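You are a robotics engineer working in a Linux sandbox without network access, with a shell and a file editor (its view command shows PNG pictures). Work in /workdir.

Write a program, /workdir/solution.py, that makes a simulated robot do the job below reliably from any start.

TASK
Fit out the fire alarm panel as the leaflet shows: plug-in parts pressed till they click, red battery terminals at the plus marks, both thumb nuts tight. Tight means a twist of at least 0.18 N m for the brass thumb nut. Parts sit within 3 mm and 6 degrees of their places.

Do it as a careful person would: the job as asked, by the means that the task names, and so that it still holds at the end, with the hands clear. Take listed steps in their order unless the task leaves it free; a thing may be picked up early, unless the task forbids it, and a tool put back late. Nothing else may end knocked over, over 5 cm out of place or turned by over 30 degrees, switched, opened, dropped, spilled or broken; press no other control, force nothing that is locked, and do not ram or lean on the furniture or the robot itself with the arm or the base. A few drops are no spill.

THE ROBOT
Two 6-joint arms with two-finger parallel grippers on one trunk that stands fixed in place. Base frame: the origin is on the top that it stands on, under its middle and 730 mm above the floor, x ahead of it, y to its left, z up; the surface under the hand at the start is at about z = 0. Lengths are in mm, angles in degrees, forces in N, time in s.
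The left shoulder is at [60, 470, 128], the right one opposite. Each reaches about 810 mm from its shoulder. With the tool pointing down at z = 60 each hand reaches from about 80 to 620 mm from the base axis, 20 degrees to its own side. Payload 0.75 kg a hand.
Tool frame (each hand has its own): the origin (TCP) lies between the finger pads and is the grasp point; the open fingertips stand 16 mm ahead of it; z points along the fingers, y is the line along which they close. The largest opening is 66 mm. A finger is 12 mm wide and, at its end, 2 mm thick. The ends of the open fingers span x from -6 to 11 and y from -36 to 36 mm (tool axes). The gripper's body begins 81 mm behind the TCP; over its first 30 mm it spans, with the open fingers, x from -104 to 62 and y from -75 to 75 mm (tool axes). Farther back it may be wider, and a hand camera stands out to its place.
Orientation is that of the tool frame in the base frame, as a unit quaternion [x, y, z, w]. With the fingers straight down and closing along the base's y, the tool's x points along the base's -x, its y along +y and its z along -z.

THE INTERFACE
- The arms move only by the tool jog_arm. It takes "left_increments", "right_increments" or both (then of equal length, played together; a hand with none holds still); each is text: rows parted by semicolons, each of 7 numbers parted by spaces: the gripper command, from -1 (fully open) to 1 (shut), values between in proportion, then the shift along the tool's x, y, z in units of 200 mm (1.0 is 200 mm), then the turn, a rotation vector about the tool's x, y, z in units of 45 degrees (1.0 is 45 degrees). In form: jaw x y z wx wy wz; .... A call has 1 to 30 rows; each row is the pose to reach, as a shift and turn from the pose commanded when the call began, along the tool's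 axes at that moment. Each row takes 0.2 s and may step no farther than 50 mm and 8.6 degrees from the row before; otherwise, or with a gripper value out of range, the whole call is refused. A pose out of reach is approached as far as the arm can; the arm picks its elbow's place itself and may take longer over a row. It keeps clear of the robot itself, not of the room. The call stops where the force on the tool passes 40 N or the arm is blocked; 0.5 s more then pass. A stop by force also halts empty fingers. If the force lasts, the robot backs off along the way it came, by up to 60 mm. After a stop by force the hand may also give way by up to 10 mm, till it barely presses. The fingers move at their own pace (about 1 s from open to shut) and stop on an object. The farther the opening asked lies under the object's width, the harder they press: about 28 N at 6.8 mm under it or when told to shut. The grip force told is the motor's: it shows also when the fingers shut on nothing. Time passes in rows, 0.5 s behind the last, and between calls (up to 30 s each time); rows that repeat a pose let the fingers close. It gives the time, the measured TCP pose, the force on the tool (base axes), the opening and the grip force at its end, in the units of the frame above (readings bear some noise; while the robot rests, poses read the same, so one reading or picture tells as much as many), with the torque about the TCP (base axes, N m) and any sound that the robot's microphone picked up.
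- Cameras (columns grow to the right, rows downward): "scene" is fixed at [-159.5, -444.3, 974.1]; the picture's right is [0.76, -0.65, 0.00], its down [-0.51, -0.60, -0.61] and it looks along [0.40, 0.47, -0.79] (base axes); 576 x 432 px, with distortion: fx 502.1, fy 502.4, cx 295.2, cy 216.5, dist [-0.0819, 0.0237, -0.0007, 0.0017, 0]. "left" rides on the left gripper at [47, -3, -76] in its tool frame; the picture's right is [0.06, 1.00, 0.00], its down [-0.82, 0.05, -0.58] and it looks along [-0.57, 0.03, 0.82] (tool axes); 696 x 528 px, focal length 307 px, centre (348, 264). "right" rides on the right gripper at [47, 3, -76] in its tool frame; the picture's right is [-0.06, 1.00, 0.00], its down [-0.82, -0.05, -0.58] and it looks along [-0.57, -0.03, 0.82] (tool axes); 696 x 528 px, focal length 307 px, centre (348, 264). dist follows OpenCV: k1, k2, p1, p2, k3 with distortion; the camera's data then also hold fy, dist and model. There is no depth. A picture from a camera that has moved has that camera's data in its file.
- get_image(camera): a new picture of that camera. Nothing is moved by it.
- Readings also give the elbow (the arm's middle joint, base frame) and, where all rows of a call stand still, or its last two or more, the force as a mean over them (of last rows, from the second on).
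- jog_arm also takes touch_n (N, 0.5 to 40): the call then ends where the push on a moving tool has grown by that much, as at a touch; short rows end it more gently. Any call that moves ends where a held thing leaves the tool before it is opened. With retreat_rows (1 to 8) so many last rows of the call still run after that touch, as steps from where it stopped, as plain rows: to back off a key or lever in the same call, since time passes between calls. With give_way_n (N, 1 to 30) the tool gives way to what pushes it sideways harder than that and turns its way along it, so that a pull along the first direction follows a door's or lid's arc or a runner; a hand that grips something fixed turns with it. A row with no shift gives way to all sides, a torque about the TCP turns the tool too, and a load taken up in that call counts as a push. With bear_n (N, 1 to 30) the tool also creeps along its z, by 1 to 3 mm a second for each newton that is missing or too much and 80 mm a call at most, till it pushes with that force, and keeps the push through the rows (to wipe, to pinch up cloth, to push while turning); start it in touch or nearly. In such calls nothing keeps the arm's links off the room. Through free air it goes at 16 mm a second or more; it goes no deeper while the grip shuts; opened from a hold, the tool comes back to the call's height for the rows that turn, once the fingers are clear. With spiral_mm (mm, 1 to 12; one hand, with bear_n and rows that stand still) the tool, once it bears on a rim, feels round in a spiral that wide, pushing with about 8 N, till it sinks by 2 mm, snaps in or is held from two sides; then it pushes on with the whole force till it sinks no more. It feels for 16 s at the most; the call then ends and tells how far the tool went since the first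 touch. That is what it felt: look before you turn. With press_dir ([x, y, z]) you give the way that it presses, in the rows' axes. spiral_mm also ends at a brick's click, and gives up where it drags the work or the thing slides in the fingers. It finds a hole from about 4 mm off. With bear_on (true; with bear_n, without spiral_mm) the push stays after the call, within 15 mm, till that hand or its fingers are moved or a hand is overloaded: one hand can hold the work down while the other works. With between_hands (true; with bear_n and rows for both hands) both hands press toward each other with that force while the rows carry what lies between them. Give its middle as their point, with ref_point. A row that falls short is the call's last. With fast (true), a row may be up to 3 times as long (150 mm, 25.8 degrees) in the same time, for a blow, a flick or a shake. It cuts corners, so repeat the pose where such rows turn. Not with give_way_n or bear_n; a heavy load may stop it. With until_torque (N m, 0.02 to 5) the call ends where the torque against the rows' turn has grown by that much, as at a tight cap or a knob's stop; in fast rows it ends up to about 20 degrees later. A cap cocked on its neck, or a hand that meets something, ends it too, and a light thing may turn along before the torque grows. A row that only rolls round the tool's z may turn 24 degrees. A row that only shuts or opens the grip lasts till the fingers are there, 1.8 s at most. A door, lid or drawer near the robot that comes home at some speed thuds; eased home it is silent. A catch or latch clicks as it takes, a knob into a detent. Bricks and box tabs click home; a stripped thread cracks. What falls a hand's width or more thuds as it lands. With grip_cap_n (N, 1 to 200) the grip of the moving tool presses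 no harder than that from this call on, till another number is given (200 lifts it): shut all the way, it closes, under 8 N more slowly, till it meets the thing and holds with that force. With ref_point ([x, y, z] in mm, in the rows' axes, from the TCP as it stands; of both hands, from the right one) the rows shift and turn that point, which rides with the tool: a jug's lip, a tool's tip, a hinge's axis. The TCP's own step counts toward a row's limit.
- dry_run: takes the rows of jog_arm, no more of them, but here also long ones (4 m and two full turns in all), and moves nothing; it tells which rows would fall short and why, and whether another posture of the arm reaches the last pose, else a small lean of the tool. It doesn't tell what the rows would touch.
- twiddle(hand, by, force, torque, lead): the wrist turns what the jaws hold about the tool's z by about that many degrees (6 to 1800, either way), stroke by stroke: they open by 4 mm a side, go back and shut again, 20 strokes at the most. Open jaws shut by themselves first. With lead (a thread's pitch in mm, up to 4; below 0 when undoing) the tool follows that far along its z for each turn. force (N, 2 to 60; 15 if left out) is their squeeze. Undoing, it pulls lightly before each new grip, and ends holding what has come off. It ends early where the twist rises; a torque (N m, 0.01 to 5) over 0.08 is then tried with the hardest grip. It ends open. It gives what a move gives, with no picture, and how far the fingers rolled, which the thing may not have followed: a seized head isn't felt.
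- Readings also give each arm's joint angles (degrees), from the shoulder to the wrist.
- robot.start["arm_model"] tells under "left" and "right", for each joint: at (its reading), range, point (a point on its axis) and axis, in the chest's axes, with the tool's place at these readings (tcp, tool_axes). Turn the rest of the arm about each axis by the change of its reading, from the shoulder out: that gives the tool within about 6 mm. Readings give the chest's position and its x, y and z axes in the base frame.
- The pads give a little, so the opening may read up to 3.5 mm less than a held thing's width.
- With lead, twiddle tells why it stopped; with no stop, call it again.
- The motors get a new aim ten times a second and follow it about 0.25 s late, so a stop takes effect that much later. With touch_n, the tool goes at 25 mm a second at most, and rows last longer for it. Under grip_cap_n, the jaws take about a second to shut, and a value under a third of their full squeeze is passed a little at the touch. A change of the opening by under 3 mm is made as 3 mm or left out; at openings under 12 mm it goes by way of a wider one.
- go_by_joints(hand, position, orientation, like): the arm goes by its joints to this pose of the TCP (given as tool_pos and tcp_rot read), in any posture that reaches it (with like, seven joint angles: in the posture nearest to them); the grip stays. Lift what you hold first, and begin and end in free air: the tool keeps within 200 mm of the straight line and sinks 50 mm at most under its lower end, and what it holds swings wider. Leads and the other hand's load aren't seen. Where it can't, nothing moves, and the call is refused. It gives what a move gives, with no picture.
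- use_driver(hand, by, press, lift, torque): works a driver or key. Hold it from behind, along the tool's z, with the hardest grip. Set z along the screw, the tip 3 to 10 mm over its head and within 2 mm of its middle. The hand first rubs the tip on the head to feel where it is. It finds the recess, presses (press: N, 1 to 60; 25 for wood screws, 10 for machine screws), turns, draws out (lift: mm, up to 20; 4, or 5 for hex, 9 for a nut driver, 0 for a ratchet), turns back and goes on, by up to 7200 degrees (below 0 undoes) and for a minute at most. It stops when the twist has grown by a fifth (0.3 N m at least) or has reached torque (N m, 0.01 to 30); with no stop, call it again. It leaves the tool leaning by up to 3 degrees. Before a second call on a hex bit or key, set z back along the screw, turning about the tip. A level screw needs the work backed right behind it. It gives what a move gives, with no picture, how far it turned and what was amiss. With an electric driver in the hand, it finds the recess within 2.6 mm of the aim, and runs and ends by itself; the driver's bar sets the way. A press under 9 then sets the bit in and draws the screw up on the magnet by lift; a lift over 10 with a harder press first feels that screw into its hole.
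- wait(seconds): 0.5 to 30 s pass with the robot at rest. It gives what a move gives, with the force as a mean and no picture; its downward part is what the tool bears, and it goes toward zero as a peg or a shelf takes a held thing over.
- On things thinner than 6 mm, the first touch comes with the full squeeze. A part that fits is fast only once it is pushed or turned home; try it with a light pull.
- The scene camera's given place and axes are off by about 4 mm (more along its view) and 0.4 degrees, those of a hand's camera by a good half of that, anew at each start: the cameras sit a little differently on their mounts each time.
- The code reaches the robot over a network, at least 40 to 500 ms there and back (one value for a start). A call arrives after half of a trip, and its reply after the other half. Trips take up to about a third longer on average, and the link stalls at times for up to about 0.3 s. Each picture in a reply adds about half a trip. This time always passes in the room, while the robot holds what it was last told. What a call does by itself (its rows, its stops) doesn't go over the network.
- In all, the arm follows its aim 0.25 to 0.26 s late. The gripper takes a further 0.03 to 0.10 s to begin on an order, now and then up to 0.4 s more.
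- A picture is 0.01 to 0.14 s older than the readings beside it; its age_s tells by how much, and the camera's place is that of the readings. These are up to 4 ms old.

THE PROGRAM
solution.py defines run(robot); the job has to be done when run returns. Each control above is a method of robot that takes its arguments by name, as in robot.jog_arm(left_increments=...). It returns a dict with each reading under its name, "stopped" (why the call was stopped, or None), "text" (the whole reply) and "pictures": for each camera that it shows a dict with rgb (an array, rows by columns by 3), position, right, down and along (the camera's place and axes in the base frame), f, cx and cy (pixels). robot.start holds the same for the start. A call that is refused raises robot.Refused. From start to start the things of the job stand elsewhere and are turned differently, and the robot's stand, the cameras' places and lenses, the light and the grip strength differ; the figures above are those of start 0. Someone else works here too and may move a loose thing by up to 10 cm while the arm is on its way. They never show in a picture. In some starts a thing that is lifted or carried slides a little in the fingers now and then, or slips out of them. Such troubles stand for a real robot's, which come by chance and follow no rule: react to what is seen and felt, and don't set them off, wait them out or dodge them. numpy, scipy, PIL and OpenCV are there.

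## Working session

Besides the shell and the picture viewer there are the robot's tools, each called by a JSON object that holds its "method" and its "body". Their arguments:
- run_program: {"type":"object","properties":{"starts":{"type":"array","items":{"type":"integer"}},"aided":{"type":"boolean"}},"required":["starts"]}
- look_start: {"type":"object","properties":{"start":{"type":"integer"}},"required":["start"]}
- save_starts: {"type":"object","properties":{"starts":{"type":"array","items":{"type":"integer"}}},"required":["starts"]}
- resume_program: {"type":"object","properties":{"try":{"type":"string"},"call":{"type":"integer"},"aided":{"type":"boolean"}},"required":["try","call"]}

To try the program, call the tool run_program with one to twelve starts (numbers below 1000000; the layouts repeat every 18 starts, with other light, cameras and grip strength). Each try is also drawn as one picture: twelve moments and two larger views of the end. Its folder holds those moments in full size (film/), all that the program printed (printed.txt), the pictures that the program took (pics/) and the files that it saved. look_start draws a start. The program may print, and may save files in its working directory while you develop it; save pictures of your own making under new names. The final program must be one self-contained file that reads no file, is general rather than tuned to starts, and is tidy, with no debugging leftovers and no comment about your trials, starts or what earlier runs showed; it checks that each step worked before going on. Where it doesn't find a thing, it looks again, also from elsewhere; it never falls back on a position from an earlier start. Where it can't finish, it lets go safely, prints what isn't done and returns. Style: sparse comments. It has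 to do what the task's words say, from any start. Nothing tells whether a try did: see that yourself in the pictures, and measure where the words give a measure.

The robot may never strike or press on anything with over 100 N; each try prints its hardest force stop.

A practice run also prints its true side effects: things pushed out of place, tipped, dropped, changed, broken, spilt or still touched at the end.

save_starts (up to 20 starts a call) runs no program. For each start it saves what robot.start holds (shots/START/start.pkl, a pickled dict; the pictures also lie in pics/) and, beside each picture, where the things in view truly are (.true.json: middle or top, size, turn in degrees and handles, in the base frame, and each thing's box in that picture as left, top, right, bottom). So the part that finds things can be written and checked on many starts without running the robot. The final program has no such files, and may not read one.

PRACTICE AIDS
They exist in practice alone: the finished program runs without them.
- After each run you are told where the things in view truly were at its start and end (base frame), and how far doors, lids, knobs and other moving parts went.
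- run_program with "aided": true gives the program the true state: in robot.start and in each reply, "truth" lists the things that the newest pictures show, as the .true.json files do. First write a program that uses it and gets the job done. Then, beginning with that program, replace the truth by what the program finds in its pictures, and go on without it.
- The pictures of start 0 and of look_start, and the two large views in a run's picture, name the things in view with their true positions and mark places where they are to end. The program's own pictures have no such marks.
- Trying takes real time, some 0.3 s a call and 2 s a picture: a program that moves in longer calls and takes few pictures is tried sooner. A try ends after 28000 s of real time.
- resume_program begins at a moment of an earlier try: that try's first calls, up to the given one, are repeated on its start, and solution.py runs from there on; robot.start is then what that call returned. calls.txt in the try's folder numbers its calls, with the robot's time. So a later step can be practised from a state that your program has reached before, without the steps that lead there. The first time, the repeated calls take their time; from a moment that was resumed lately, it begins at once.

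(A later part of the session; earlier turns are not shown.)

```bash
cd /workdir; cat src/70_job.py
```

```text
# ---------------------------------------------------------------- the job

# How far above its place a part meets what guides it, if that is no socket.
GUIDES = {BATTERY: BLOCK_TOP - FLOOR_TOP, BAR: STUD_TOP - FLOOR_TOP - BATTERY_TOP,
          NUT: STUD_TOP - FLOOR_TOP - BATTERY_TOP - BAR_THICKNESS}
FULL_GRIP, LIGHT_GRIP, ROLL, TIGHT = 200, 12, 163, 0.27


class Job(Bench):
    def __init__(self, robot):
        super().__init__(robot)
        self.world, self.failed, self.lost, self.held = None, [], None, None

    def travel(self, arm, goal, opening=None, load=None):
        """Moves through free air; the other arm gets out of the way first."""
        other = self.arms[1 - self.arms.index(arm)]
        if size(offset(other.tool(), other.rest_pose())[:3]) > 25:
            self.travel(other, other.rest_pose(), 66)
        box = load and Thing(load.kind, inv(arm.tool()) @ load.pose).box()
        path = Sweep(arm, self.world.space(arm, load), max(arm.gap, opening or 0), box, 5).way(goal)
        arm.opening = arm.opening if opening is None else opening
        arm.follow(path)

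    def survey(self, done, near=None):
        """Looks the table over, most thoroughly near that place, till done() holds."""
        (x0, y0), (x1, y1) = WORK_AREA
        cells = np.array(list(itertools.product(np.arange(x0 + 70, x1 - 40, 35.0), np.arange(y0 + 25, y1 - 25, 35.0), [10.0])))
        cells = cells[Space(self.world.fixed).clearance(cells) > 8]
        wish = np.ones(len(cells)) if near is None else 0.1 + 10 * np.exp(-((cells - near) ** 2).sum(1) / 110 ** 2)
        while self.unread and not done():
            self.world.take_in(self.unread[0])
            wish[self.covers(self.unread.pop(0), cells)] *= 0.15
        stands = []
        for arm in self.arms if not done() else ():
            sweep, view = Sweep(arm, self.world.space(arm), 66, extra=10), self.blanks[arm]
            for x, y, yaw in itertools.product((170, 290, 410, 500), range(-100, 521, 120), range(-135, 181, 45)):
                T = arm.base @ pointing((x, -arm.sign * y, 170), yaw, -15)
                if arm.margin(T) > 3 and sweep.room(arm.aim(T)) > 1.3:
                    view.camera = T @ view.mount
                    stands.append((arm, T, self.covers(view, cells)))
        for _ in range(24):
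            if done():
                break
            gains = [wish[seen].sum() / (1 + size(arm.aim(T) - arm.q) / 400) for arm, T, seen in stands]
            arm, T, seen = stands.pop(int(np.argmax(gains)))
            log('survey', arm.side, T[:3, 3], '%.1f' % max(gains), [k.name for k in self.world.missing()])  # DBG
            self.travel(arm, T, 66)
            self.world.take_in(arm.look())
            wish[seen] *= 0.15

    def covers(self, view, cells):
        around = cells[:, None] + np.c_[circle(0, 0, 44, 4), np.zeros(4)]
        close = np.linalg.norm(cells - view.eye, axis=1) < 360
        return close & view.shows(around).all(1) & view.sees(cells, self.world.backdrop)

    def take(self, thing, plan):
        arm, world, before = plan.arm, self.world, thing.pose
        self.failed.append((arm, before @ plan.grip))
        self.travel(arm, before @ plan.grip @ shift(z=-BACK_OFF), plan.opening)
        view = arm.look()
        seen = recognise(view, thing, world.solids(thing))
        log('   hover', view.index, seen and '%.2f' % seen.quality, seen and offset(seen.pose, before))  # DBG
        moved = not seen or size(seen.centre - thing.centre) > 7 or size(offset(seen.pose, before)[3:]) > 45
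        if seen:
            thing.lay(seen.pose)
        else:
            world.things.remove(thing)
            self.lost = thing.centre
        world.take_in(view, thing)
        if moved:
            raise Trouble('the %s is not where it was' % thing.kind.name)
        goal = seen.pose @ plan.grip
        if Sweep(arm, world.space(arm, thing), plan.opening).room(arm.aim(goal)) < 0.3:
            raise Trouble('there is no room for the fingers at the %s' % thing.kind.name)
        miss = arm.settle(goal, 1.5, 2, by=[goal @ shift(z=-16)])
        log('   at grip', miss, arm.force)  # DBG
        if size(miss[:3] * [1, 1, 0.6]) > 4:
            raise Trouble('the hand does not get to the %s' % thing.kind.name)
        arm.set_jaws(0, grip_cap_n=FULL_GRIP)
        log('   gap', arm.gap, plan.width)  # DBG
        if not -5 < arm.gap - plan.width < 3:
            arm.set_jaws(plan.opening)
            raise Trouble('the %s was not gripped well' % thing.kind.name)
        self.failed.pop()
        self.held = self.gripped(inv(arm.tool()) @ seen.pose, plan)
        arm.slide(shift(z=LIFT) @ arm.tool())

    @staticmethod
    def gripped(before, plan):
        """The fingers centre a part and square it up; the rest stays as it was."""
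        change = offset(before @ plan.grip, np.eye(4)) * [1, 0, 1, 0, 1, 0]
        return nudge(np.eye(4), change) @ inv(plan.grip)

    @staticmethod
    def let_go(arm, opening):
        arm.set_jaws(opening)
        arm.slide(arm.tool(arm.aimed) @ shift(z=-BACK_OFF))

    def bring(self, thing, plan, height):
        thing.pose = plan.arm.tool() @ self.held
        self.travel(plan.arm, shift(z=height) @ plan.goal @ inv(self.held), load=thing)

    def see_grip(self, view, thing, plan):
        """Measures how the part sits between the fingers."""
        if view.gap < plan.width - 5:
            raise Trouble('the %s has left the fingers' % thing.kind.name)
        held, sure = in_fingers(view, thing.kind, self.held)
        log('   in hand', view.index, '%.2f' % sure, offset(held, self.held), '%.2f' % DBG['held'][0])  # DBG
        DBG['pics'][view.index].update(held=(KINDS.index(thing.kind), held), guess=self.held)  # DBG
        if sure > (0.3 if thing.kind is COVER else 0.45):
            self.held = held

    def put_down(self, thing, plan):
        arm = plan.arm
        self.bring(thing, plan, LIFT)
        self.see_grip(arm.look(), thing, plan)
        miss = arm.settle(shift(z=4) @ plan.goal @ inv(self.held), 2.5, 2)
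        down, depth = arm.fine(arm.aimed)[1], np.clip(4.8 - miss[2], 1, 9)
        arm.steer([(arm.aimed + z * down, arm.slack, 0) for z in np.linspace(0, depth, int(depth / 1.6) + 2)[1:]])
        log('   put', offset(arm.tool() @ self.held, plan.goal), arm.force)  # DBG
        arm.ease()
        thing.lay(plan.goal)
        self.let_go(arm, plan.opening)

    def line_up(self, thing, plan):
        """Where the place is for this arm, by a picture that shows the held part over it."""
        view = plan.arm.look()
        self.see_grip(view, thing, plan)
        view.free &= ~view.covered(Thing(thing.kind, view.tool @ self.held).solids(), 4)
        model = Model(self.world.panel + [s for other in self.world.things if other.fitted for s in other.solids()])
        fit = self.sight_panel(view, model)
        return fit.pose @ plan.goal if fit else plan.goal

    def misfit(self, arm, seat):
        return offset(arm.tool() @ self.held, seat)

    def enter(self, arm, kind, seat):
        """Sets the part into its guide; where it catches on the rim, the hand feels for the way in."""
        guide = GUIDES.get(kind, SOCKET_DEPTH)
        arm.settle(shift(z=guide + 3) @ seat @ inv(self.held), 0.8, 2)
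        log('   above', self.misfit(arm, seat), arm.force)  # DBG
        arm.bear(5, [STILL] * int(5 + guide / 2))
        log('   bears', self.misfit(arm, seat), arm.force, 'SNAP' * arm.clicked)  # DBG
        if self.misfit(arm, seat)[2] > guide - 3.2 and not arm.clicked:
            arm.bear(5, [STILL] * 3, spiral_mm=2)
            log('   SPIRAL', self.misfit(arm, seat), arm.force, 'SNAP' * arm.clicked)  # DBG
        return arm.clicked or kind is NUT or self.misfit(arm, seat)[2] < guide - 1.8

    def press_home(self, arm, seat):
        for force in (11, 15, 19, 23, 27, 30, 33):
            heard = arm.clicked
            arm.push(max(force, 15 * heard))
            log('   press', force, self.misfit(arm, seat), arm.force, 'SNAP' * arm.clicked)  # DBG
            if heard:
                break
        return arm.clicked

    def set_home(self, thing, plan, seat):
        """For a part that only stands in its place."""
        arm = plan.arm
        for force in (7, 9):
            arm.push(force)
            log('   press', force, self.misfit(arm, seat), arm.force, 'SNAP' * arm.clicked)  # DBG
        arm.ease()
        miss = self.misfit(arm, self.line_up(thing, plan))
        log('   SET', thing.kind.name, miss, self.misfit(arm, seat))  # DBG
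        return miss[2] < 3.5 and size(miss[3:]) < 4

    def start_thread(self, arm, seat):
        """Turns the nut back, so that it does not cross the thread, then on, and tries it with a light pull."""
        arm.bear(3, arm.rolling(-ROLL))
        log('   back', self.misfit(arm, seat)[:3], arm.force, arm.twist, arm.roll)  # DBG
        arm.bear(5, arm.rolling(ROLL, 15), until_torque=0.15)
        log('   on', self.misfit(arm, seat)[:3], arm.force, arm.twist, arm.roll)  # DBG
        arm.ease()
        height = arm.tool()[2, 3]
        for _ in range(3):
            arm.push(-8)
            log('   pull', self.misfit(arm, seat)[:3], arm.force)  # DBG
        return arm.tool()[2, 3] - height < 3.5

    @staticmethod
    def regrip(plan, q, roll, squeeze):
        arm = plan.arm
        arm.set_jaws(plan.width + 14)
        arm.jog(arm.rolling(roll))
        arm.anchor()
        goal = arm.tool(np.r_[q[:5], arm.sign * roll])
        miss = offset(goal, arm.tool())
        if size(miss[:3] * [1, 1, 0.6]) > 1.5:
            miss = arm.settle(goal, 1.3)
        arm.set_jaws(0, grip_cap_n=squeeze)
        log('   regrip', miss, offset(goal, arm.tool())[:3], arm.gap, arm.force)  # DBG
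        if abs(arm.gap - plan.width + 1) > 3:
            raise Trouble('the fingers have missed the nut')

    def screw_down(self, plan, seat):
        """Runs the nut down with a light grip, then tightens it with a firm one till the torque is felt twice."""
        arm, felt = plan.arm, 0
        arm.ease()
        q = arm.aim(shift(*self.misfit(arm, seat)[:2] / 2, 2.5) @ seat @ plan.grip)
        for _ in range(16):
            try:
                self.regrip(plan, q, -ROLL if felt == 0 else -60, FULL_GRIP if felt else LIGHT_GRIP)
                start = arm.roll
                arm.jog(arm.rolling(55, 4) if felt else arm.rolling(ROLL), until_torque=TIGHT if felt else 0.1)
                log('   STROKE', felt, '%.0f' % (arm.roll - start), arm.twist, arm.force, arm.stopped)  # DBG
                felt = felt + 1 if arm.stopped and 'torque' in arm.stopped else 0
                if felt > 2 and arm.roll - start < 30:
                    return
                if arm.stopped:
                    arm.ease()
            except Trouble as trouble:
                log('TROUBLE', trouble)  # DBG
                self.let_go(arm, plan.width + 14)
        raise Trouble('the thumb nut does not get tight')

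    def install(self, thing, plan):
        arm, kind = plan.arm, thing.kind
        high = 13 + (BLOCK_TOP + FUSE['brown'].extent[2] - BOARD_TOP if kind is COVER else GUIDES.get(kind, SOCKET_DEPTH))
        self.bring(thing, plan, high)
        arm.clicked = False
        for _ in range(4):
            seat = self.line_up(thing, plan)
            goal = seat @ inv(self.held)
            if arm.margin(goal) < -4 or size(offset(arm.reachable(goal), goal)) > 2.5 \
                    or Sweep(arm, self.world.space(arm, thing), plan.width).room(arm.aim(goal)) < 0.4:
                raise Trouble('the %s sits badly in the fingers' % kind.name)
            if self.enter(arm, kind, seat) and (self.press_home(arm, seat) if kind.foot else self.start_thread(arm, seat)
                                                if kind is NUT else self.set_home(thing, plan, seat)):
                break
            log('   AGAIN', kind.name)  # DBG
            arm.ease()
            arm.slide(shift(z=high - self.misfit(arm, seat)[2]) @ arm.tool())
            arm.follow([arm.aim(arm.reachable(shift(z=high) @ goal))])
        else:
            raise Trouble('the %s does not go into its place' % kind.name)
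        thing.pose, thing.fitted = plan.goal, True
        if kind is NUT:
            self.screw_down(plan, seat)
        arm.ease()
        self.let_go(arm, plan.width + (6 if kind.foot else 9))

    def recover(self, thing, plan, before):
        """Frees the hand after a mishap; a part that it still holds goes back to where it was."""
        arm = plan.arm
        for _ in range(4):
            try:
                if arm.opening == 0 and arm.gap > plan.width - 5 and not thing.fitted:
                    arm.ease()
                    arm.slide(shift(z=LIFT) @ arm.tool())
                    return self.put_down(thing, plan._replace(goal=before))
                if arm.opening == 0 and not thing.fitted:
                    self.world.things = [other for other in self.world.things if other is not thing]
                    self.lost = arm.tool()[:3, 3] * [1, 1, 0]
                    log('LOST', thing.kind.name, arm.tool()[:3, 3], arm.force)  # DBG
                elif arm.opening == 0:
                    arm.set_jaws(plan.width + 6)
                if arm.tool()[2, 3] < STUD_TOP + 40:
                    arm.slide(arm.tool() @ shift(z=-BACK_OFF))
                arm.opening = plan.opening
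                return None
            except Trouble as trouble:
                log('TROUBLE in recover', trouble)  # DBG
        raise Trouble('the %s hand does not get free' % arm.side)

    def choose(self, kind, seat):
        """The next part to move and the plan for it: one of this kind, or else a neighbour that is in its way."""
        world = self.world
        things = sorted(world.loose(kind), key=lambda thing: size(thing.centre - seat[:3, 3]) - 500 * (thing.up == UPRIGHT))
        for thing in things:
            plan = Planner(world, thing, kind.alike(seat), self.failed).plan()
            if plan:
                return thing, plan
        raise Trouble('no hand can take the %s where it lies' % kind.name)

    def fit(self, kind, seat):
        for _ in range(12):
            if not self.world.loose(kind) or self.lost is not None:
                self.survey(lambda: kind not in self.world.missing(), self.lost)
                self.lost = None
            if not self.world.loose(kind):
                raise Trouble('the %s was not found' % kind.name)
            thing, plan = self.choose(kind, seat)
            before = thing.pose
            log('PLAN', kind.name, plan.arm.side, 'cost %.1f' % plan.cost, plan.width, plan.opening, thing.centre, thing.up, '->', plan.goal[:3, 3], plan.final, plan.arm.aim(thing.pose @ plan.grip).round(), plan.arm.aim(plan.goal @ plan.grip).round())  # DBG
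            try:
                self.take(thing, plan)
                if plan.final:
                    return self.install(thing, plan)
                self.put_down(thing, plan)
            except Trouble as trouble:
                log('TROUBLE', trouble)  # DBG
                self.recover(thing, plan, before)
                if thing.fitted and kind is NUT:
                    raise
                if thing.fitted:
                    return None
        raise Trouble('the %s could not be fitted' % kind.name)

    def begin(self):
        views = self.calibrate()
        self.unread, self.blanks = views, {view.arm: copy.copy(view) for view in views}
        self.world = World(self.arms, find_leaflet(views))
        self.survey(lambda: not self.world.missing())
        self.unread = []

    def stand_clear(self):
        for arm in self.arms if self.world else ():
            if size(offset(arm.tool(), arm.rest_pose())[:3]) > 25:
                self.travel(arm, arm.rest_pose(), 66)
```

```bash
cd /workdir; cat dev/main_lab.py; for s in 0; do echo == $s; awk '/PLAN thumb/{n++} n>=1' runs/014_start$s/log.txt | cut -c1-230 | head -150; done
```

```text
class Lab(Job):
    probe=False
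    def set_home(self,thing,plan,seat):
        if thing.kind is COVER and self.probe:
            for f in (8,14,20,26):
                plan.arm.push(f); log('   COVERPRESS',f,self.misfit(plan.arm,seat),plan.arm.force,'SNAP'*plan.arm.clicked)
        return super().set_home(thing,plan,seat)
    def screw_down(self,plan,seat):
        arm=plan.arm; arm.ease(); q=arm.aim(shift(*self.misfit(arm, seat)[:2] / 2, 2.5) @ seat @ plan.grip)
        h=self.held; s2=self.line_up(Thing(NUT,seat),plan); log('   NUTSEEN',self.misfit(arm,s2)); self.held=h
        super().screw_down(plan,seat)
        arm.ease(); self.regrip(plan,q,0,FULL_GRIP); self.held=inv(arm.tool())@seat; s2=self.line_up(Thing(NUT,seat),plan); log('   NUTSEEN',self.misfit(arm,s2))
        if self.probe and seat[1,3]<-100:
            r0=arm.roll
            for k in range(14):
                arm.jog([np.r_[STILL[:5],2+k//3]]*1+[np.r_[STILL[:5],2+k//3]]*2); log('   CURVE','%.1f'%(arm.roll-r0),'%.3f'%arm.twist,arm.gap,arm.force)
            arm.jog([np.r_[STILL[:5],10*k] for k in range(1,7)]); log('   CURVE','%.1f'%(arm.roll-r0),'%.3f'%arm.twist,arm.gap,arm.force)
            arm.jog([np.r_[STILL[:5],-3]]*2); log('   CURVE','%.1f'%(arm.roll-r0),'%.3f'%arm.twist,arm.gap,arm.force)
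            arm.slack=np.zeros(6)

def run(robot):
    DBG['file']=open('log.txt','w')
    try:
        import traceback
        job=Lab(robot); tag=int(abs(robot.start['left_tool_pos'][0])*10)
        k=int(np.argmin(np.abs(np.array(TAGS)-tag))); which=LABS.get(k,TAIL); job.probe=k%2==0
        job.begin()
        for kind,seat in [SEATS[i] for i in which]:
            if DBG['time']>(800 if which[0]>=14 else 650): break
            try: job.fit(kind,seat)
            except Trouble as t:
                log('GAVE UP',t)
                if any(a.opening==0 and a.gap>5 for a in job.arms): break
        job.stand_clear()
    except Exception: log(traceback.format_exc())
    finally:
        DBG.pop('file').close(); DBG['file']=None; DBG.pop('last',None); pickle.dump(DBG,open('dbg.pkl','wb'))
TAGS=[3749,2760,3038,3472,3435,3328,3633,2925,2712,3515,3139,3478,3762,4054,3594,3135,3302,3114]
TAIL=list(range(14,20))
LABS={1:[0,1,4,5,10],3:[7,8,10,11,12],6:[4,5,6,14],7:[12,13,3,6,7]}
== 0
522/226 PLAN thumb nut right cost 0.1 26.0 40.0 [-150.86  -80.55    9.  ] (0, 0, 1) -> [  0.  -50.   65.8] True [66. 31. 86.  3. 64. 11.] [54. 53. 32.  3. 96. -6.]
522/226    way 0 0 1.0
527/228    hover 47 0.80 [ 0.63  0.46 -1.46 -0.05 -0.02  1.12]
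530/229       settle [-1.42 -1.18 -3.78 -0.36  0.29 -0.16]
532/230       settle [ 1.18  0.15  0.4  -0.06 -0.22  0.16]
532/230    at grip [ 1.18  0.15  0.4  -0.06 -0.22  0.16] [-0.5 -1.1  1.4]
533/231    gap 25.0 26.0
535/232    way 0 70 1.0
538/234    in hand 48 0.72 [-0.29  0.01 -0.36  0.08 -0.33  0.  ] 0.90
538/234    panel 48 right 0.76 980 doubt 0.8 tool [-1.12 -0.27 -0.72 -0.11 -0.5  -0.01]
542/235       settle [ 3.4  -1.61  2.29  0.05 -0.46 -0.57]
543/236       settle [ 0.18 -0.9   5.9   0.1   0.06  0.12]
543/236    above [-0.17  0.88  5.3  -0.1  -0.06 -0.12] [2.5 4.5 5.5]
546/237    TEXT ["right joints allow a turn about the tool's z of: [180.0, -160.0]"]
546/237    bears [-0.24  1.05  5.26  0.13 -0.07  0.11] [2.7 4.2 7.3] 
563/238    TEXT ["right joints allow a turn about the tool's z of: [180.0, -170.0]", 'the right tool went since the first touch: [0.3, 0.5, -1.1]']
563/238    SPIRAL [-0.01  1.5   3.84  0.28 -0.31  0.14] [ 1.4 -2.3 11.1] 
566/239    TEXT ["right joints allow a turn about the tool's z of: [330.0, -10.0]"]
566/239    back [-2.56 -1.02  3.9 ] [-2.5 -5.1  1.6] -0.01904669219878281 -162.01956951482765
571/240    TEXT ["right joints allow a turn about the tool's z of: [10.0, -330.0]"]
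571/240    on [-1.68 -1.85  2.78] [-4.7 -8.7  0.6] 0.04402018152973915 162.389864842765
574/242    pull [-1.66 -1.75  2.83] [-2.  -3.6 -9.4]
576/243    pull [-1.57 -1.91  2.75] [ 0.6  0.1 -6.5]
577/244    pull [-1.54 -1.89  2.7 ] [5.7 8.6 4.1]
579/246    in hand 49 0.72 [ 0.72  0.08 -1.61 -0.2   0.82  0.06] 0.92
579/246    panel 49 right 0.78 762 doubt 0.7 tool [ 0.5   0.27 -0.66 -0.16  0.26  0.07]
579/246    NUTSEEN [  -0.22   -0.59    4.4     0.03    0.38 -168.89]
589/250       settle [ 0.64  0.6   8.47  0.48 -0.53 -0.53]
591/251       settle [-0.12  0.45 -5.21 -0.07  0.36  0.08]
592/252       settle [-1.05 -0.69 -0.11 -0.45  0.02 -0.08]
594/253    regrip [-1.05 -0.69 -0.11 -0.45  0.02 -0.08] [-0.38 -1.28  1.93] 25.0 [2.7 5.  7.4]
598/254    TEXT ["right joints allow a turn about the tool's z of: [10.0, -330.0]"]
598/254    STROKE 0 326 0.06104755401775314 [2.4 4.1 4.2] None
605/257       settle [ 0.6   1.14 -6.54  0.01  0.26 -0.43]
607/258       settle [-0.51 -1.53  0.4  -0.38  0.32 -0.13]
608/259       settle [ 1.01 -0.7  -2.42 -0.13 -0.17  0.38]
610/260    regrip [ 1.01 -0.7  -2.42 -0.13 -0.17  0.38] [ 0.54 -0.5   0.87] 25.2 [-3.1 -4.1  0. ]
614/261    TEXT ["right joints allow a turn about the tool's z of: [10.0, -330.0]"]
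614/261    STROKE 0 325 0.0462044048107011 [-0.3  0.1  0.2] None
621/264       settle [ 0.5   1.67  5.37  0.47 -0.17 -0.48]
623/265       settle [ 0.69 -0.75 -7.04 -0.59  0.2   0.17]
624/266       settle [-0.78 -0.92 -2.54 -0.11  0.15 -0.12]
627/267    regrip [-0.78 -0.92 -2.54 -0.11  0.15 -0.12] [-0.12 -1.27  0.94] 25.5 [-1.5 -2.2 -0.6]
631/268    TEXT ["right joints allow a turn about the tool's z of: [10.0, -330.0]"]
631/268    STROKE 0 326 0.01468872075804857 [2.7 3.8 5.6] None
638/271    regrip [-1.25 -0.48  0.24  0.23 -0.09  0.47] [-0.53 -1.5   6.07] 25.5 [-2.2 -1.2  0.6]
642/272    TEXT ["right joints allow a turn about the tool's z of: [10.0, -330.0]"]
642/272    STROKE 0 325 0.034956918205635755 [4.8 5.8 5.1] None
649/275       settle [-0.5  -0.29 -5.54 -0.36  0.47 -0.3 ]
651/276       settle [-0.17 -0.63 -5.43 -0.31  0.03  0.32]
652/277       settle [ 0.38 -0.07  1.17 -0.01  0.1  -0.34]
654/278    regrip [ 0.38 -0.07  1.17 -0.01  0.1  -0.34] [ 1.31 -0.26  3.31] 25.0 [-2.3 -1.8  0.4]
658/279    TEXT ["right joints allow a turn about the tool's z of: [10.0, -330.0]"]
658/279    STROKE 0 326 0.028694325942618573 [0.7 3.  4.5] None
665/282    stopped: stopped in row 3 (right hand): the force on the tool passed its limit at 51 N (the readings are from after the stop); the commanded pose is now the measured one
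665/282 TROUBLE the right arm was stopped in row 3 (right hand): the force on the tool passed its limit at 51 N (the readings are from after the stop); the commanded pose is now the measured one
672/287       settle [ 2.31  1.86  2.97  0.77 -0.35 -0.39]
674/288       settle [ 0.65 -0.15  0.93 -0.14 -0.09 -0.11]
676/289    regrip [ 0.65 -0.15  0.93 -0.14 -0.09 -0.11] [1.61 0.13 5.53] 25.2 [-1.5 -2.7 -0.2]
680/290    TEXT ["right joints allow a turn about the tool's z of: [10.0, -330.0]", 'stops so far: 1, the hardest at 51 N']
680/290    STROKE 0 326 0.058431390182923516 [5.8 8.7 4.3] None
687/293       settle [-0.29 -0.46 -6.6  -0.54  0.67 -0.23]
689/294       settle [ 0.92 -0.49 -2.28 -0.15 -0.07  0.06]
690/295       settle [-1.8  -0.7  -3.37 -0.33  0.25  0.1 ]
692/296    regrip [-1.8  -0.7  -3.37 -0.33  0.25  0.1 ] [ 0.28 -0.73  1.39] 25.0 [-4.  -3.5  0.3]
696/297    TEXT ["right joints allow a turn about the tool's z of: [10.0, -330.0]", 'stops so far: 1, the hardest at 51 N']
696/297    STROKE 0 326 0.06701475378041881 [-2.2 -2.1  0. ] None
703/300       settle [-0.97 -2.1  -2.75 -0.39  0.6  -0.19]
705/301       settle [ 1.98  0.83  1.29  0.32 -0.3   0.03]
706/302       settle [ 0.18  0.38  0.74 -0.06 -0.01 -0.19]
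708/303    regrip [ 0.18  0.38  0.74 -0.06 -0.01 -0.19] [ 0.48 -0.52  4.77] 25.2 [-2.5 -1.6  0.9]
713/304    TEXT ["right joints allow a turn about the tool's z of: [10.0, -330.0]", 'stops so far: 1, the hardest at 51 N']
713/304    STROKE 0 325 0.07341014975955942 [3.8 7.1 0.2] None
720/307       settle [-0.87  0.05 -9.34 -0.31  0.48 -0.16]
721/308       settle [ 1.49  0.02  5.69  0.22 -0.08 -0.29]
723/309       settle [ 0.82 -1.05 -5.31 -0.39  0.11  0.15]
725/310    regrip [ 0.82 -1.05 -5.31 -0.39  0.11  0.15] [ 1.23  0.06 -2.98] 25.5 [-3.8 -5.  -0.4]
730/311    TEXT ["right joints allow a turn about the tool's z of: [30.0, -310.0]", 'stops so far: 1, the hardest at 51 N', 'stopped in row 15 (right hand): the torque grew by the amount asked; the commanded pose is now the measur
730/311    STROKE 0 301 -0.07544963618690273 [3.9 4.4 5.8] stopped in row 15 (right hand): the torque grew by the amount asked; the commanded pose is now the measured one
737/315       settle [-1.   -0.81 -2.09 -0.58  0.15 -0.4 ]
739/316       settle [ 0.2   0.09 -1.09  0.05  0.11  0.27]
740/317    regrip [ 0.2   0.09 -1.09  0.05  0.11  0.27] [-0.36  0.77  0.29] 24.8 [-4.4 -4.9 -0.8]
743/318    TEXT ["right joints allow a turn about the tool's z of: [210.0, -130.0]", 'stops so far: 1, the hardest at 51 N', 'stopped in row 6 (right hand): the torque grew by the amount asked; the commanded pose is now the measur
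743/318    STROKE 1 17 -0.057770896348358365 [1.1 1.2 1.4] stopped in row 6 (right hand): the torque grew by the amount asked; the commanded pose is now the measured one
748/322    regrip [-0.29  0.12 -0.16  0.    0.01  0.13] [-0.24  0.18  4.62] 25.0 [4.6 6.1 3.2]
750/323    TEXT ["right joints allow a turn about the tool's z of: [220.0, -130.0]", 'stops so far: 1, the hardest at 51 N', 'stopped in row 6 (right hand): the torque grew by the amount asked; the commanded pose is now the measur
750/323    STROKE 2 17 -0.06061440006399585 [1.2 3.1 1.3] stopped in row 6 (right hand): the torque grew by the amount asked; the commanded pose is now the measured one
756/327       settle [ 1.97 -1.5   5.46  0.04 -0.28  0.12]
758/328       settle [ 1.22 -0.69 -0.32  0.1  -0.01  0.1 ]
759/329       settle [-0.67  1.85 -1.38 -0.01 -0.21 -0.33]
761/330    regrip [-0.67  1.85 -1.38 -0.01 -0.21 -0.33] [1.14 0.62 1.21] 25.0 [2.1 4.2 5.3]
761/331    in hand 50 0.64 [-0.51  0.84  3.25 -0.13  0.01 -0.02] 0.87
761/331    panel 50 right 0.69 1048 doubt 0.7 tool [-0.81 -0.64 -0.92 -0.07 -0.32 -0.06]
761/331    NUTSEEN [-0.4   0.6  -3.42  0.1   0.29 -0.02]
767/334 PLAN thumb nut right cost 0.0 26.0 40.0 [-197.31  -65.45    9.  ] (0, 0, 1) -> [   0.  -155.    65.8] True [72. 30. 86.  3. 64. 10.] [ 47.  30.  74.   3.  77. -13.]
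767/334    way 0 0 1.0
771/336    hover 51 0.80 [ 0.46  0.15 -0.86 -0.02 -0.04 -0.17]
775/337       settle [ 1.6  -1.08 -2.77 -0.52  0.09 -0.16]
776/338       settle [ 0.18 -0.03  0.4  -0.04 -0.07  0.08]
776/338    at grip [ 0.18 -0.03  0.4  -0.04 -0.07  0.08] [ 1.  -0.3  1.5]
778/339    gap 25.0 26.0
779/340    way 0 70 1.0
783/342    in hand 52 0.70 [-0.08  0.2  -0.31 -0.4  -0.53  0.06] 0.93
783/342    panel 52 right 0.79 493 doubt 0.8 tool [-0.17 -0.26 -0.32  0.24 -0.22 -0.01]
786/343       settle [-3.1  -3.45 -8.49 -1.36  1.05  0.19]
787/344       settle [-0.7  -1.46 -7.97 -0.5   0.67 -0.15]
787/344    above [ 0.72  1.48 19.22  0.5  -0.67  0.15] [ 1.7  2.  15.9]
790/345    TEXT ["right joints allow a turn about the tool's z of: [180.0, -160.0]", 'stops so far: 1, the hardest at 51 N']
790/345    bears [-1.56 -0.01 19.07 -0.35  0.32  0.12] [0.2 1.  7.3] 
807/346    TEXT ["right joints allow a turn about the tool's z of: [180.0, -160.0]", 'the right tool went since the first touch: [2.7, 2.6, -2.9]', 'stops so far: 1, the hardest at 51 N']
807/346    SPIRAL [ 0.78  2.44 16.18 -0.51  1.03  0.29] [3.9 4.3 9.1] 
809/347    TEXT ["right joints allow a turn about the tool's z of: [330.0, -10.0]", 'stops so far: 1, the hardest at 51 N']
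809/347    back [-0.24 -4.16 15.42] [3.2 2.6 2.8] -0.037957868986681666 -161.62769846599866
812/348    TEXT ["right joints allow a turn about the tool's z of: [210.0, -130.0]", 'stops so far: 1, the hardest at 51 N', 'stopped in row 10 (right hand): the torque grew by the amount asked; the commanded pose is now the measu
812/348    on [ 2.15 -9.77 14.09] [-0.5 -0.4  2.3] 0.009046077962704796 -36.54354236261202
815/350    pull [ 2.03 -9.22 15.3 ] [ 2.1  3.2 -0.6]
817/351    pull [ 2.53 -5.17 23.27] [-0.1  0.1 -2. ]
818/352    pull [ 4.39 -2.33 30.46] [ 0.   1.2 -2.3]
818/352    AGAIN thumb nut
823/356    in hand 53 0.46 [ 0.39 -1.08 -8.58 -0.41  2.09  0.02] 0.71
823/356    panel 53 right 0.78 475 doubt 0.8 tool [-0.56 -0.72 -0.69  0.14 -0.15 -0.04]
826/357       settle [  0.25  -0.61 -13.59  -0.93   0.65  -0.12]
827/358       settle [  0.28  -0.66 -13.02  -0.98   0.49  -0.07]
827/358    above [-0.34  0.56 24.28  0.98 -0.49  0.07] [ -8.5 -10.2  26.2]
830/359    TEXT ["right joints allow a turn about the tool's z of: [180.0, -160.0]", 'stops so far: 1, the hardest at 51 N']
830/359    bears [-0.02  0.78 24.74  0.11  0.41 -0.63] [-1.   0.3  6.6] 
847/360    TEXT ["right joints allow a turn about the tool's z of: [180.0, -160.0]", 'the right tool went since the first touch: [-3.1, -1.9, -0.6]', 'stops so far: 1, the hardest at 51 N']
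847/360    SPIRAL [-3.25 -1.4  23.98 -0.49  1.15 -1.82] [-4.4  0.3  1.9] 
850/361    TEXT ["right joints allow a turn about the tool's z of: [340.0, -10.0]", 'stops so far: 1, the hardest at 51 N']
850/361    back [  6.56 -11.    21.31] [-0.1 -0.9 -0.4] -0.007433497033968717 -163.66647870311928
853/362    TEXT ["right joints allow a turn about the tool's z of: [180.0, -160.0]", 'stops so far: 1, the hardest at 51 N', 'stopped in row 12 (right hand): the torque grew by the amount asked; the commanded pose is now the measu
853/362    on [ 17.9  -22.92  10.76] [1.2 0.4 0.3] -0.0027910119952694714 -9.269597307123618
856/364    pull [ 17.83 -23.45  11.12] [ 0.9  0.3 -0.9]
857/365    pull [ 19.43 -22.21  15.37] [ 0.8  1.  -1.7]
859/366    pull [ 21.91 -19.86  22.53] [-0.1 -0.4 -1.7]
859/366    AGAIN thumb nut
863/370    in hand 54 0.53 [-0.29  0.11 -1.18 -0.01 -6.4   0.03] 0.82
863/370    panel 54 right 0.83 373 doubt 0.8 tool [-0.43 -0.26 -0.24  0.16 -0.15  0.07]
866/371       settle [-11.52  14.68 -12.08   0.71   1.08   0.49]
867/372    stopped: stopped in row 3 (right hand): the force on the tool passed its limit at 40 N (the readings are from after the stop); the commanded pose is now the measured one
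867/372 TROUBLE the right arm was stopped in row 3 (right hand): the force on the tool passed its limit at 40 N (the readings are from after the stop); the commanded pose is now the measured one
870/374    way 0 0 1.0
873/376    in hand 55 0.54 [-1.    0.5   0.25 -0.11 -0.6   0.03] 0.85
876/377       settle [-4.79  0.74 -2.6  -0.22  0.2   0.19]
878/378       settle [ 1.63 -1.26 -2.9  -0.32 -0.01 -0.57]
880/379    put [-1.64  1.19  6.72  0.46 -0.04  0.91] [ 0.1 -6.7 23.2]
885/382 PLAN thumb nut right cost 0.0 26.0 40.0 [-197.31  -65.45    9.  ] (0, 0, 1) -> [   0.  -155.    65.8] True [72. 30. 86.  3. 64. 10.] [ 47.  30.  74.   3.  77. -13.]
885/382    way 0 0 1.0
888/384    hover 56 0.81 [-0.14 -1.07 -0.51 -0.05  0.04 -0.38]
891/385       settle [-1.6  -0.55 -1.4  -0.37  0.46 -0.23]
```

```bash
cd /workdir; cat src/10_things.py | sed -n 1,138p
```

```text
# ---------------------------------------------------------------- the panel and the hand
# The work frame is the panel's: origin on the table under its middle, x toward the plus marks, z up.

TABLE = np.array([130.0, 130.0, 130.0])
BLACK, CLEAR = (30, 30, 30), (108, 115, 122)
FLOOR_TOP, BOARD_TOP, BLOCK_TOP, RIM_TOP, STUD_TOP = 4.1, 9.8, 15.3, 21.8, 74.0
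SOCKET_DEPTH, FOOT, BATTERY_TOP, BAR_THICKNESS = 5.5, 6.25, 52.0, 9.7
ZONES = {'blue': (12, (50, 82, 149)), 'green': (52, (52, 121, 66)),
         'yellow': (92, (187, 147, 42)), 'red': (132, (159, 50, 47))}
FUSES = {'brown': (74, (106, 68, 49)), 'orange': (102, (187, 92, 40)), 'purple': (130, (92, 58, 134))}
RELAYS, BAYS, STUDS = (28, -13), (-80, -125), (-50, -155)


def panel_solids():
    solids = [prism(rectangle(0, 0, 194, 324), 0, FLOOR_TOP, (150, 145, 130)),
              prism(rectangle(0, 60, 179.6, 187.8), FLOOR_TOP, BOARD_TOP, (45, 90, 55)),
              prism(rectangle(-58, 102, 32.8, 78.6), BOARD_TOP, BLOCK_TOP, (52, 48, 50))]
    solids += frame(0, 0, 193.8, 323.8, 3.1, 0, RIM_TOP, (175, 170, 155))
    solids += ring(12, -20, 14.5, 21.7, BOARD_TOP, BLOCK_TOP, (180, 180, 175))
    for y, colour in ZONES.values():
        solids += frame(55, y, 43.7, 15.7, 2.4, BOARD_TOP, BLOCK_TOP, colour)
        solids += frame(-2, y, 12.7, 18.7, 2.3, BOARD_TOP, BLOCK_TOP, BLACK)
    for y, colour in FUSES.values():
        solids += frame(-58, y, 20.6, 10.6, 2.4, BLOCK_TOP, BLOCK_TOP + SOCKET_DEPTH, colour)
    for y in RELAYS:
        solids += frame(-58, y, 25.7, 18.7, 2.3, BOARD_TOP, BLOCK_TOP, BLACK)
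    for y in BAYS:
        solids += frame(0, y, 98.6, 25.7, 2.8, FLOOR_TOP, BLOCK_TOP, BLACK)
        solids += [prism(rectangle(x, y, 17.7, 17.7), FLOOR_TOP, FLOOR_TOP + 0.1, colour)
                   for x, colour in ((68, (150, 40, 35)), (-68, (40, 40, 40)))]
    return solids


class Kind:
    """A sort of loose part. Its own frame: origin in the middle of its underside, x along it, z up."""

    def __init__(self, name, extent, solids, count=1, light=(0.55, 1.25), sheen=75, tolerance=5, foot=0.0):
        self.name, self.extent, self.count, self.light, self.sheen = name, np.array(extent, float), count, light, sheen
        self.solids, self.foot, self.round = solids, foot, extent[0] == extent[1]
        self.centre, self.tolerance = np.array([0, 0, extent[2] / 2]), tolerance

    def alike(self, T):
        """The poses that look the same as this one."""
        return [T @ turn('z', a) for a in range(0, 360, 30 if self.round else 360 if self is BATTERY else 180)]

    def resting(self, up):
        """Its pose on the table at the origin when its own direction `up` points upward."""
        R = {(0, 0, 1): np.eye(4), (0, 0, -1): turn('x', 180), (0, 1, 0): turn('x', 90), (0, -1, 0): turn('x', -90),
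             (1, 0, 0): turn('y', -90), (-1, 0, 0): turn('y', 90)}[up]
        return shift(z=abs(self.extent @ up) / 2) @ R @ shift(*-self.centre)


def plug_in(name, a, b, h, colour, count=1, dots=(), **look):
    """Edges are rounded off, so a part looks a little smaller than it is."""
    if a == b:
        body, foot = circle(0, 0, a - 0.4, 20), circle(0, 0, 13.8, 20)
    else:
        body, foot = rectangle(0, 0, a - 0.3, b - 0.5), rectangle(0, 0, a - 3.4, b - 3.1)
    solids = [prism(body, FOOT, h - 0.3, colour), prism(foot, 0.1, FOOT, (40, 40, 40))]
    solids += [prism(circle(x, 0, 6.4, 12), h - 0.3, h - 0.1, shade) for x, shade in dots]
    return Kind(name, (a, b, h), solids, count, foot=FOOT, **look)


PLUG = plug_in('terminal plug', 21, 15, 21, (72, 143, 87), 4, [(x, (135, 135, 138)) for x in (-5, 5)])
FUSE = {name: plug_in(name + ' fuse', 23, 12, 21, colour) for name, (_, colour) in FUSES.items()}
BUZZER = plug_in('buzzer', 22, 22, 26, (42, 42, 42), 1, [(0, (170, 138, 58))], light=(0.4, 1.7), sheen=5)
RELAY = plug_in('relay', 28, 21, 36, (177, 175, 169), 2, light=(0.8, 1.45), sheen=5, tolerance=9)
MODULE = {name: plug_in(name + ' zone module', 46, 18, 40, colour) for name, (_, colour) in ZONES.items()}
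COVER = Kind('fuse cover', (84, 38, 31), [prism(rectangle(0, 0, 83.5, 37.5), 0, 30.5, CLEAR)])
BATTERY = Kind('battery', (97, 24, BATTERY_TOP),
               [prism(rectangle(0, 0, 96.4, 23.6), 0, BATTERY_TOP, (82, 82, 86))]
               + [prism(rectangle(x, 0, 16.3, 18), BATTERY_TOP, BATTERY_TOP + 0.2, colour)
                  for x, colour in ((37, (160, 52, 49)), (-37, (45, 45, 45)))], 2, (0.7, 1.35), 5)
BAR = Kind('clamp bar', (123, 18, BAR_THICKNESS),
           [prism(rectangle(0, 0, 122.4, 17.8), 0, 9.5, (156, 54, 51))]
           + [prism(circle(x, 0, 7.2, 12), -0.05, 9.55, (75, 30, 28)) for x in (-52.5, 52.5)])
NUT = Kind('thumb nut', (26, 26, 18),
           [prism(circle(0, 0, 26.2, 20), 4.5, 17.7, (140, 110, 33)), prism(circle(0, 0, 6.6, 12), 0, 17.75, (40, 30, 15))],
           2, (0.5, 2.2), tolerance=8)
KINDS = [PLUG, *FUSE.values(), *MODULE.values(), NUT, BAR, RELAY, BATTERY, BUZZER, COVER]

UPRIGHT = (0, 0, 1)

# The job in the leaflet's order: a kind and its place.
SEATS = ([(PLUG, shift(-2, y, BOARD_TOP) @ turn('z', 90)) for y, _ in ZONES.values()]
         + [(FUSE[name], shift(-58, y, BLOCK_TOP)) for name, (y, _) in FUSES.items()]
         + [(BUZZER, shift(12, -20, BOARD_TOP))]
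         + [(RELAY, shift(-58, y, BOARD_TOP)) for y in RELAYS[::-1]]
         + [(MODULE[name], shift(55, y, BOARD_TOP)) for name, (y, _) in ZONES.items()]
         + [(COVER, shift(-58, 102, BOARD_TOP) @ turn('z', 90))]
         + [(BATTERY, shift(0, y, FLOOR_TOP)) for y in BAYS]
         + [(BAR, shift(0, np.mean(STUDS), FLOOR_TOP + BATTERY_TOP) @ turn('z', 90))]
         + [(NUT, shift(0, y, FLOOR_TOP + BATTERY_TOP + BAR_THICKNESS)) for y in STUDS])


class Thing:
    def __init__(self, kind, T, quality=1.0, distance=1e3):
        self.kind, self.pose, self.quality, self.distance = kind, T, quality, distance
        self.fitted, self.misses = False, 0

    @property
    def centre(self):
        return carry(self.pose, self.kind.centre)

    @property
    def up(self):
        axis = int(np.abs(self.pose[2, :3]).argmax())
        return tuple(int(np.sign(self.pose[2, axis])) * (i == axis) for i in range(3))

    def lay(self, T):
        """Takes the pose on the table that is nearest to this one."""
        self.pose = T
        rest = self.kind.resting(self.up)
        self.pose = shift(*self.centre[:2]) @ turn('z', heading((T @ inv(rest))[:3, 0])) @ rest
        return self

    def solids(self):
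        return [solid.moved(self.pose) for solid in self.kind.solids]

    def box(self):
        half = self.kind.extent / 2
        return self.pose @ shift(*self.kind.centre), half, half[0] * self.kind.round


# A finger's cross-sections along the tool's z: z, x from, x to, inner face, outer face.
FINGER = [(16, -2.8, 7.4, 0.2, 1.9), (-14, -13.7, 12.6, 3.3, 16.9), (-33, -27, 24, 5, 24), (-52, -26, 24, 7, 25)]
TIP = np.array([2.3, 0.0, 16.0])


def finger_solids(gap, pieces=3):
    solids = []
    for side in (-1, 1):
        rings = [np.array([[x, side * (gap / 2 + y), z] for x, y in ((x0, y0), (x1, y0), (x1, y1), (x0, y1))], float)
                 for z, x0, x1, y0, y1 in FINGER]
        solids += [Solid(rings[i], rings[i + 1], BLACK) for i in range(pieces)]
    return solids
```

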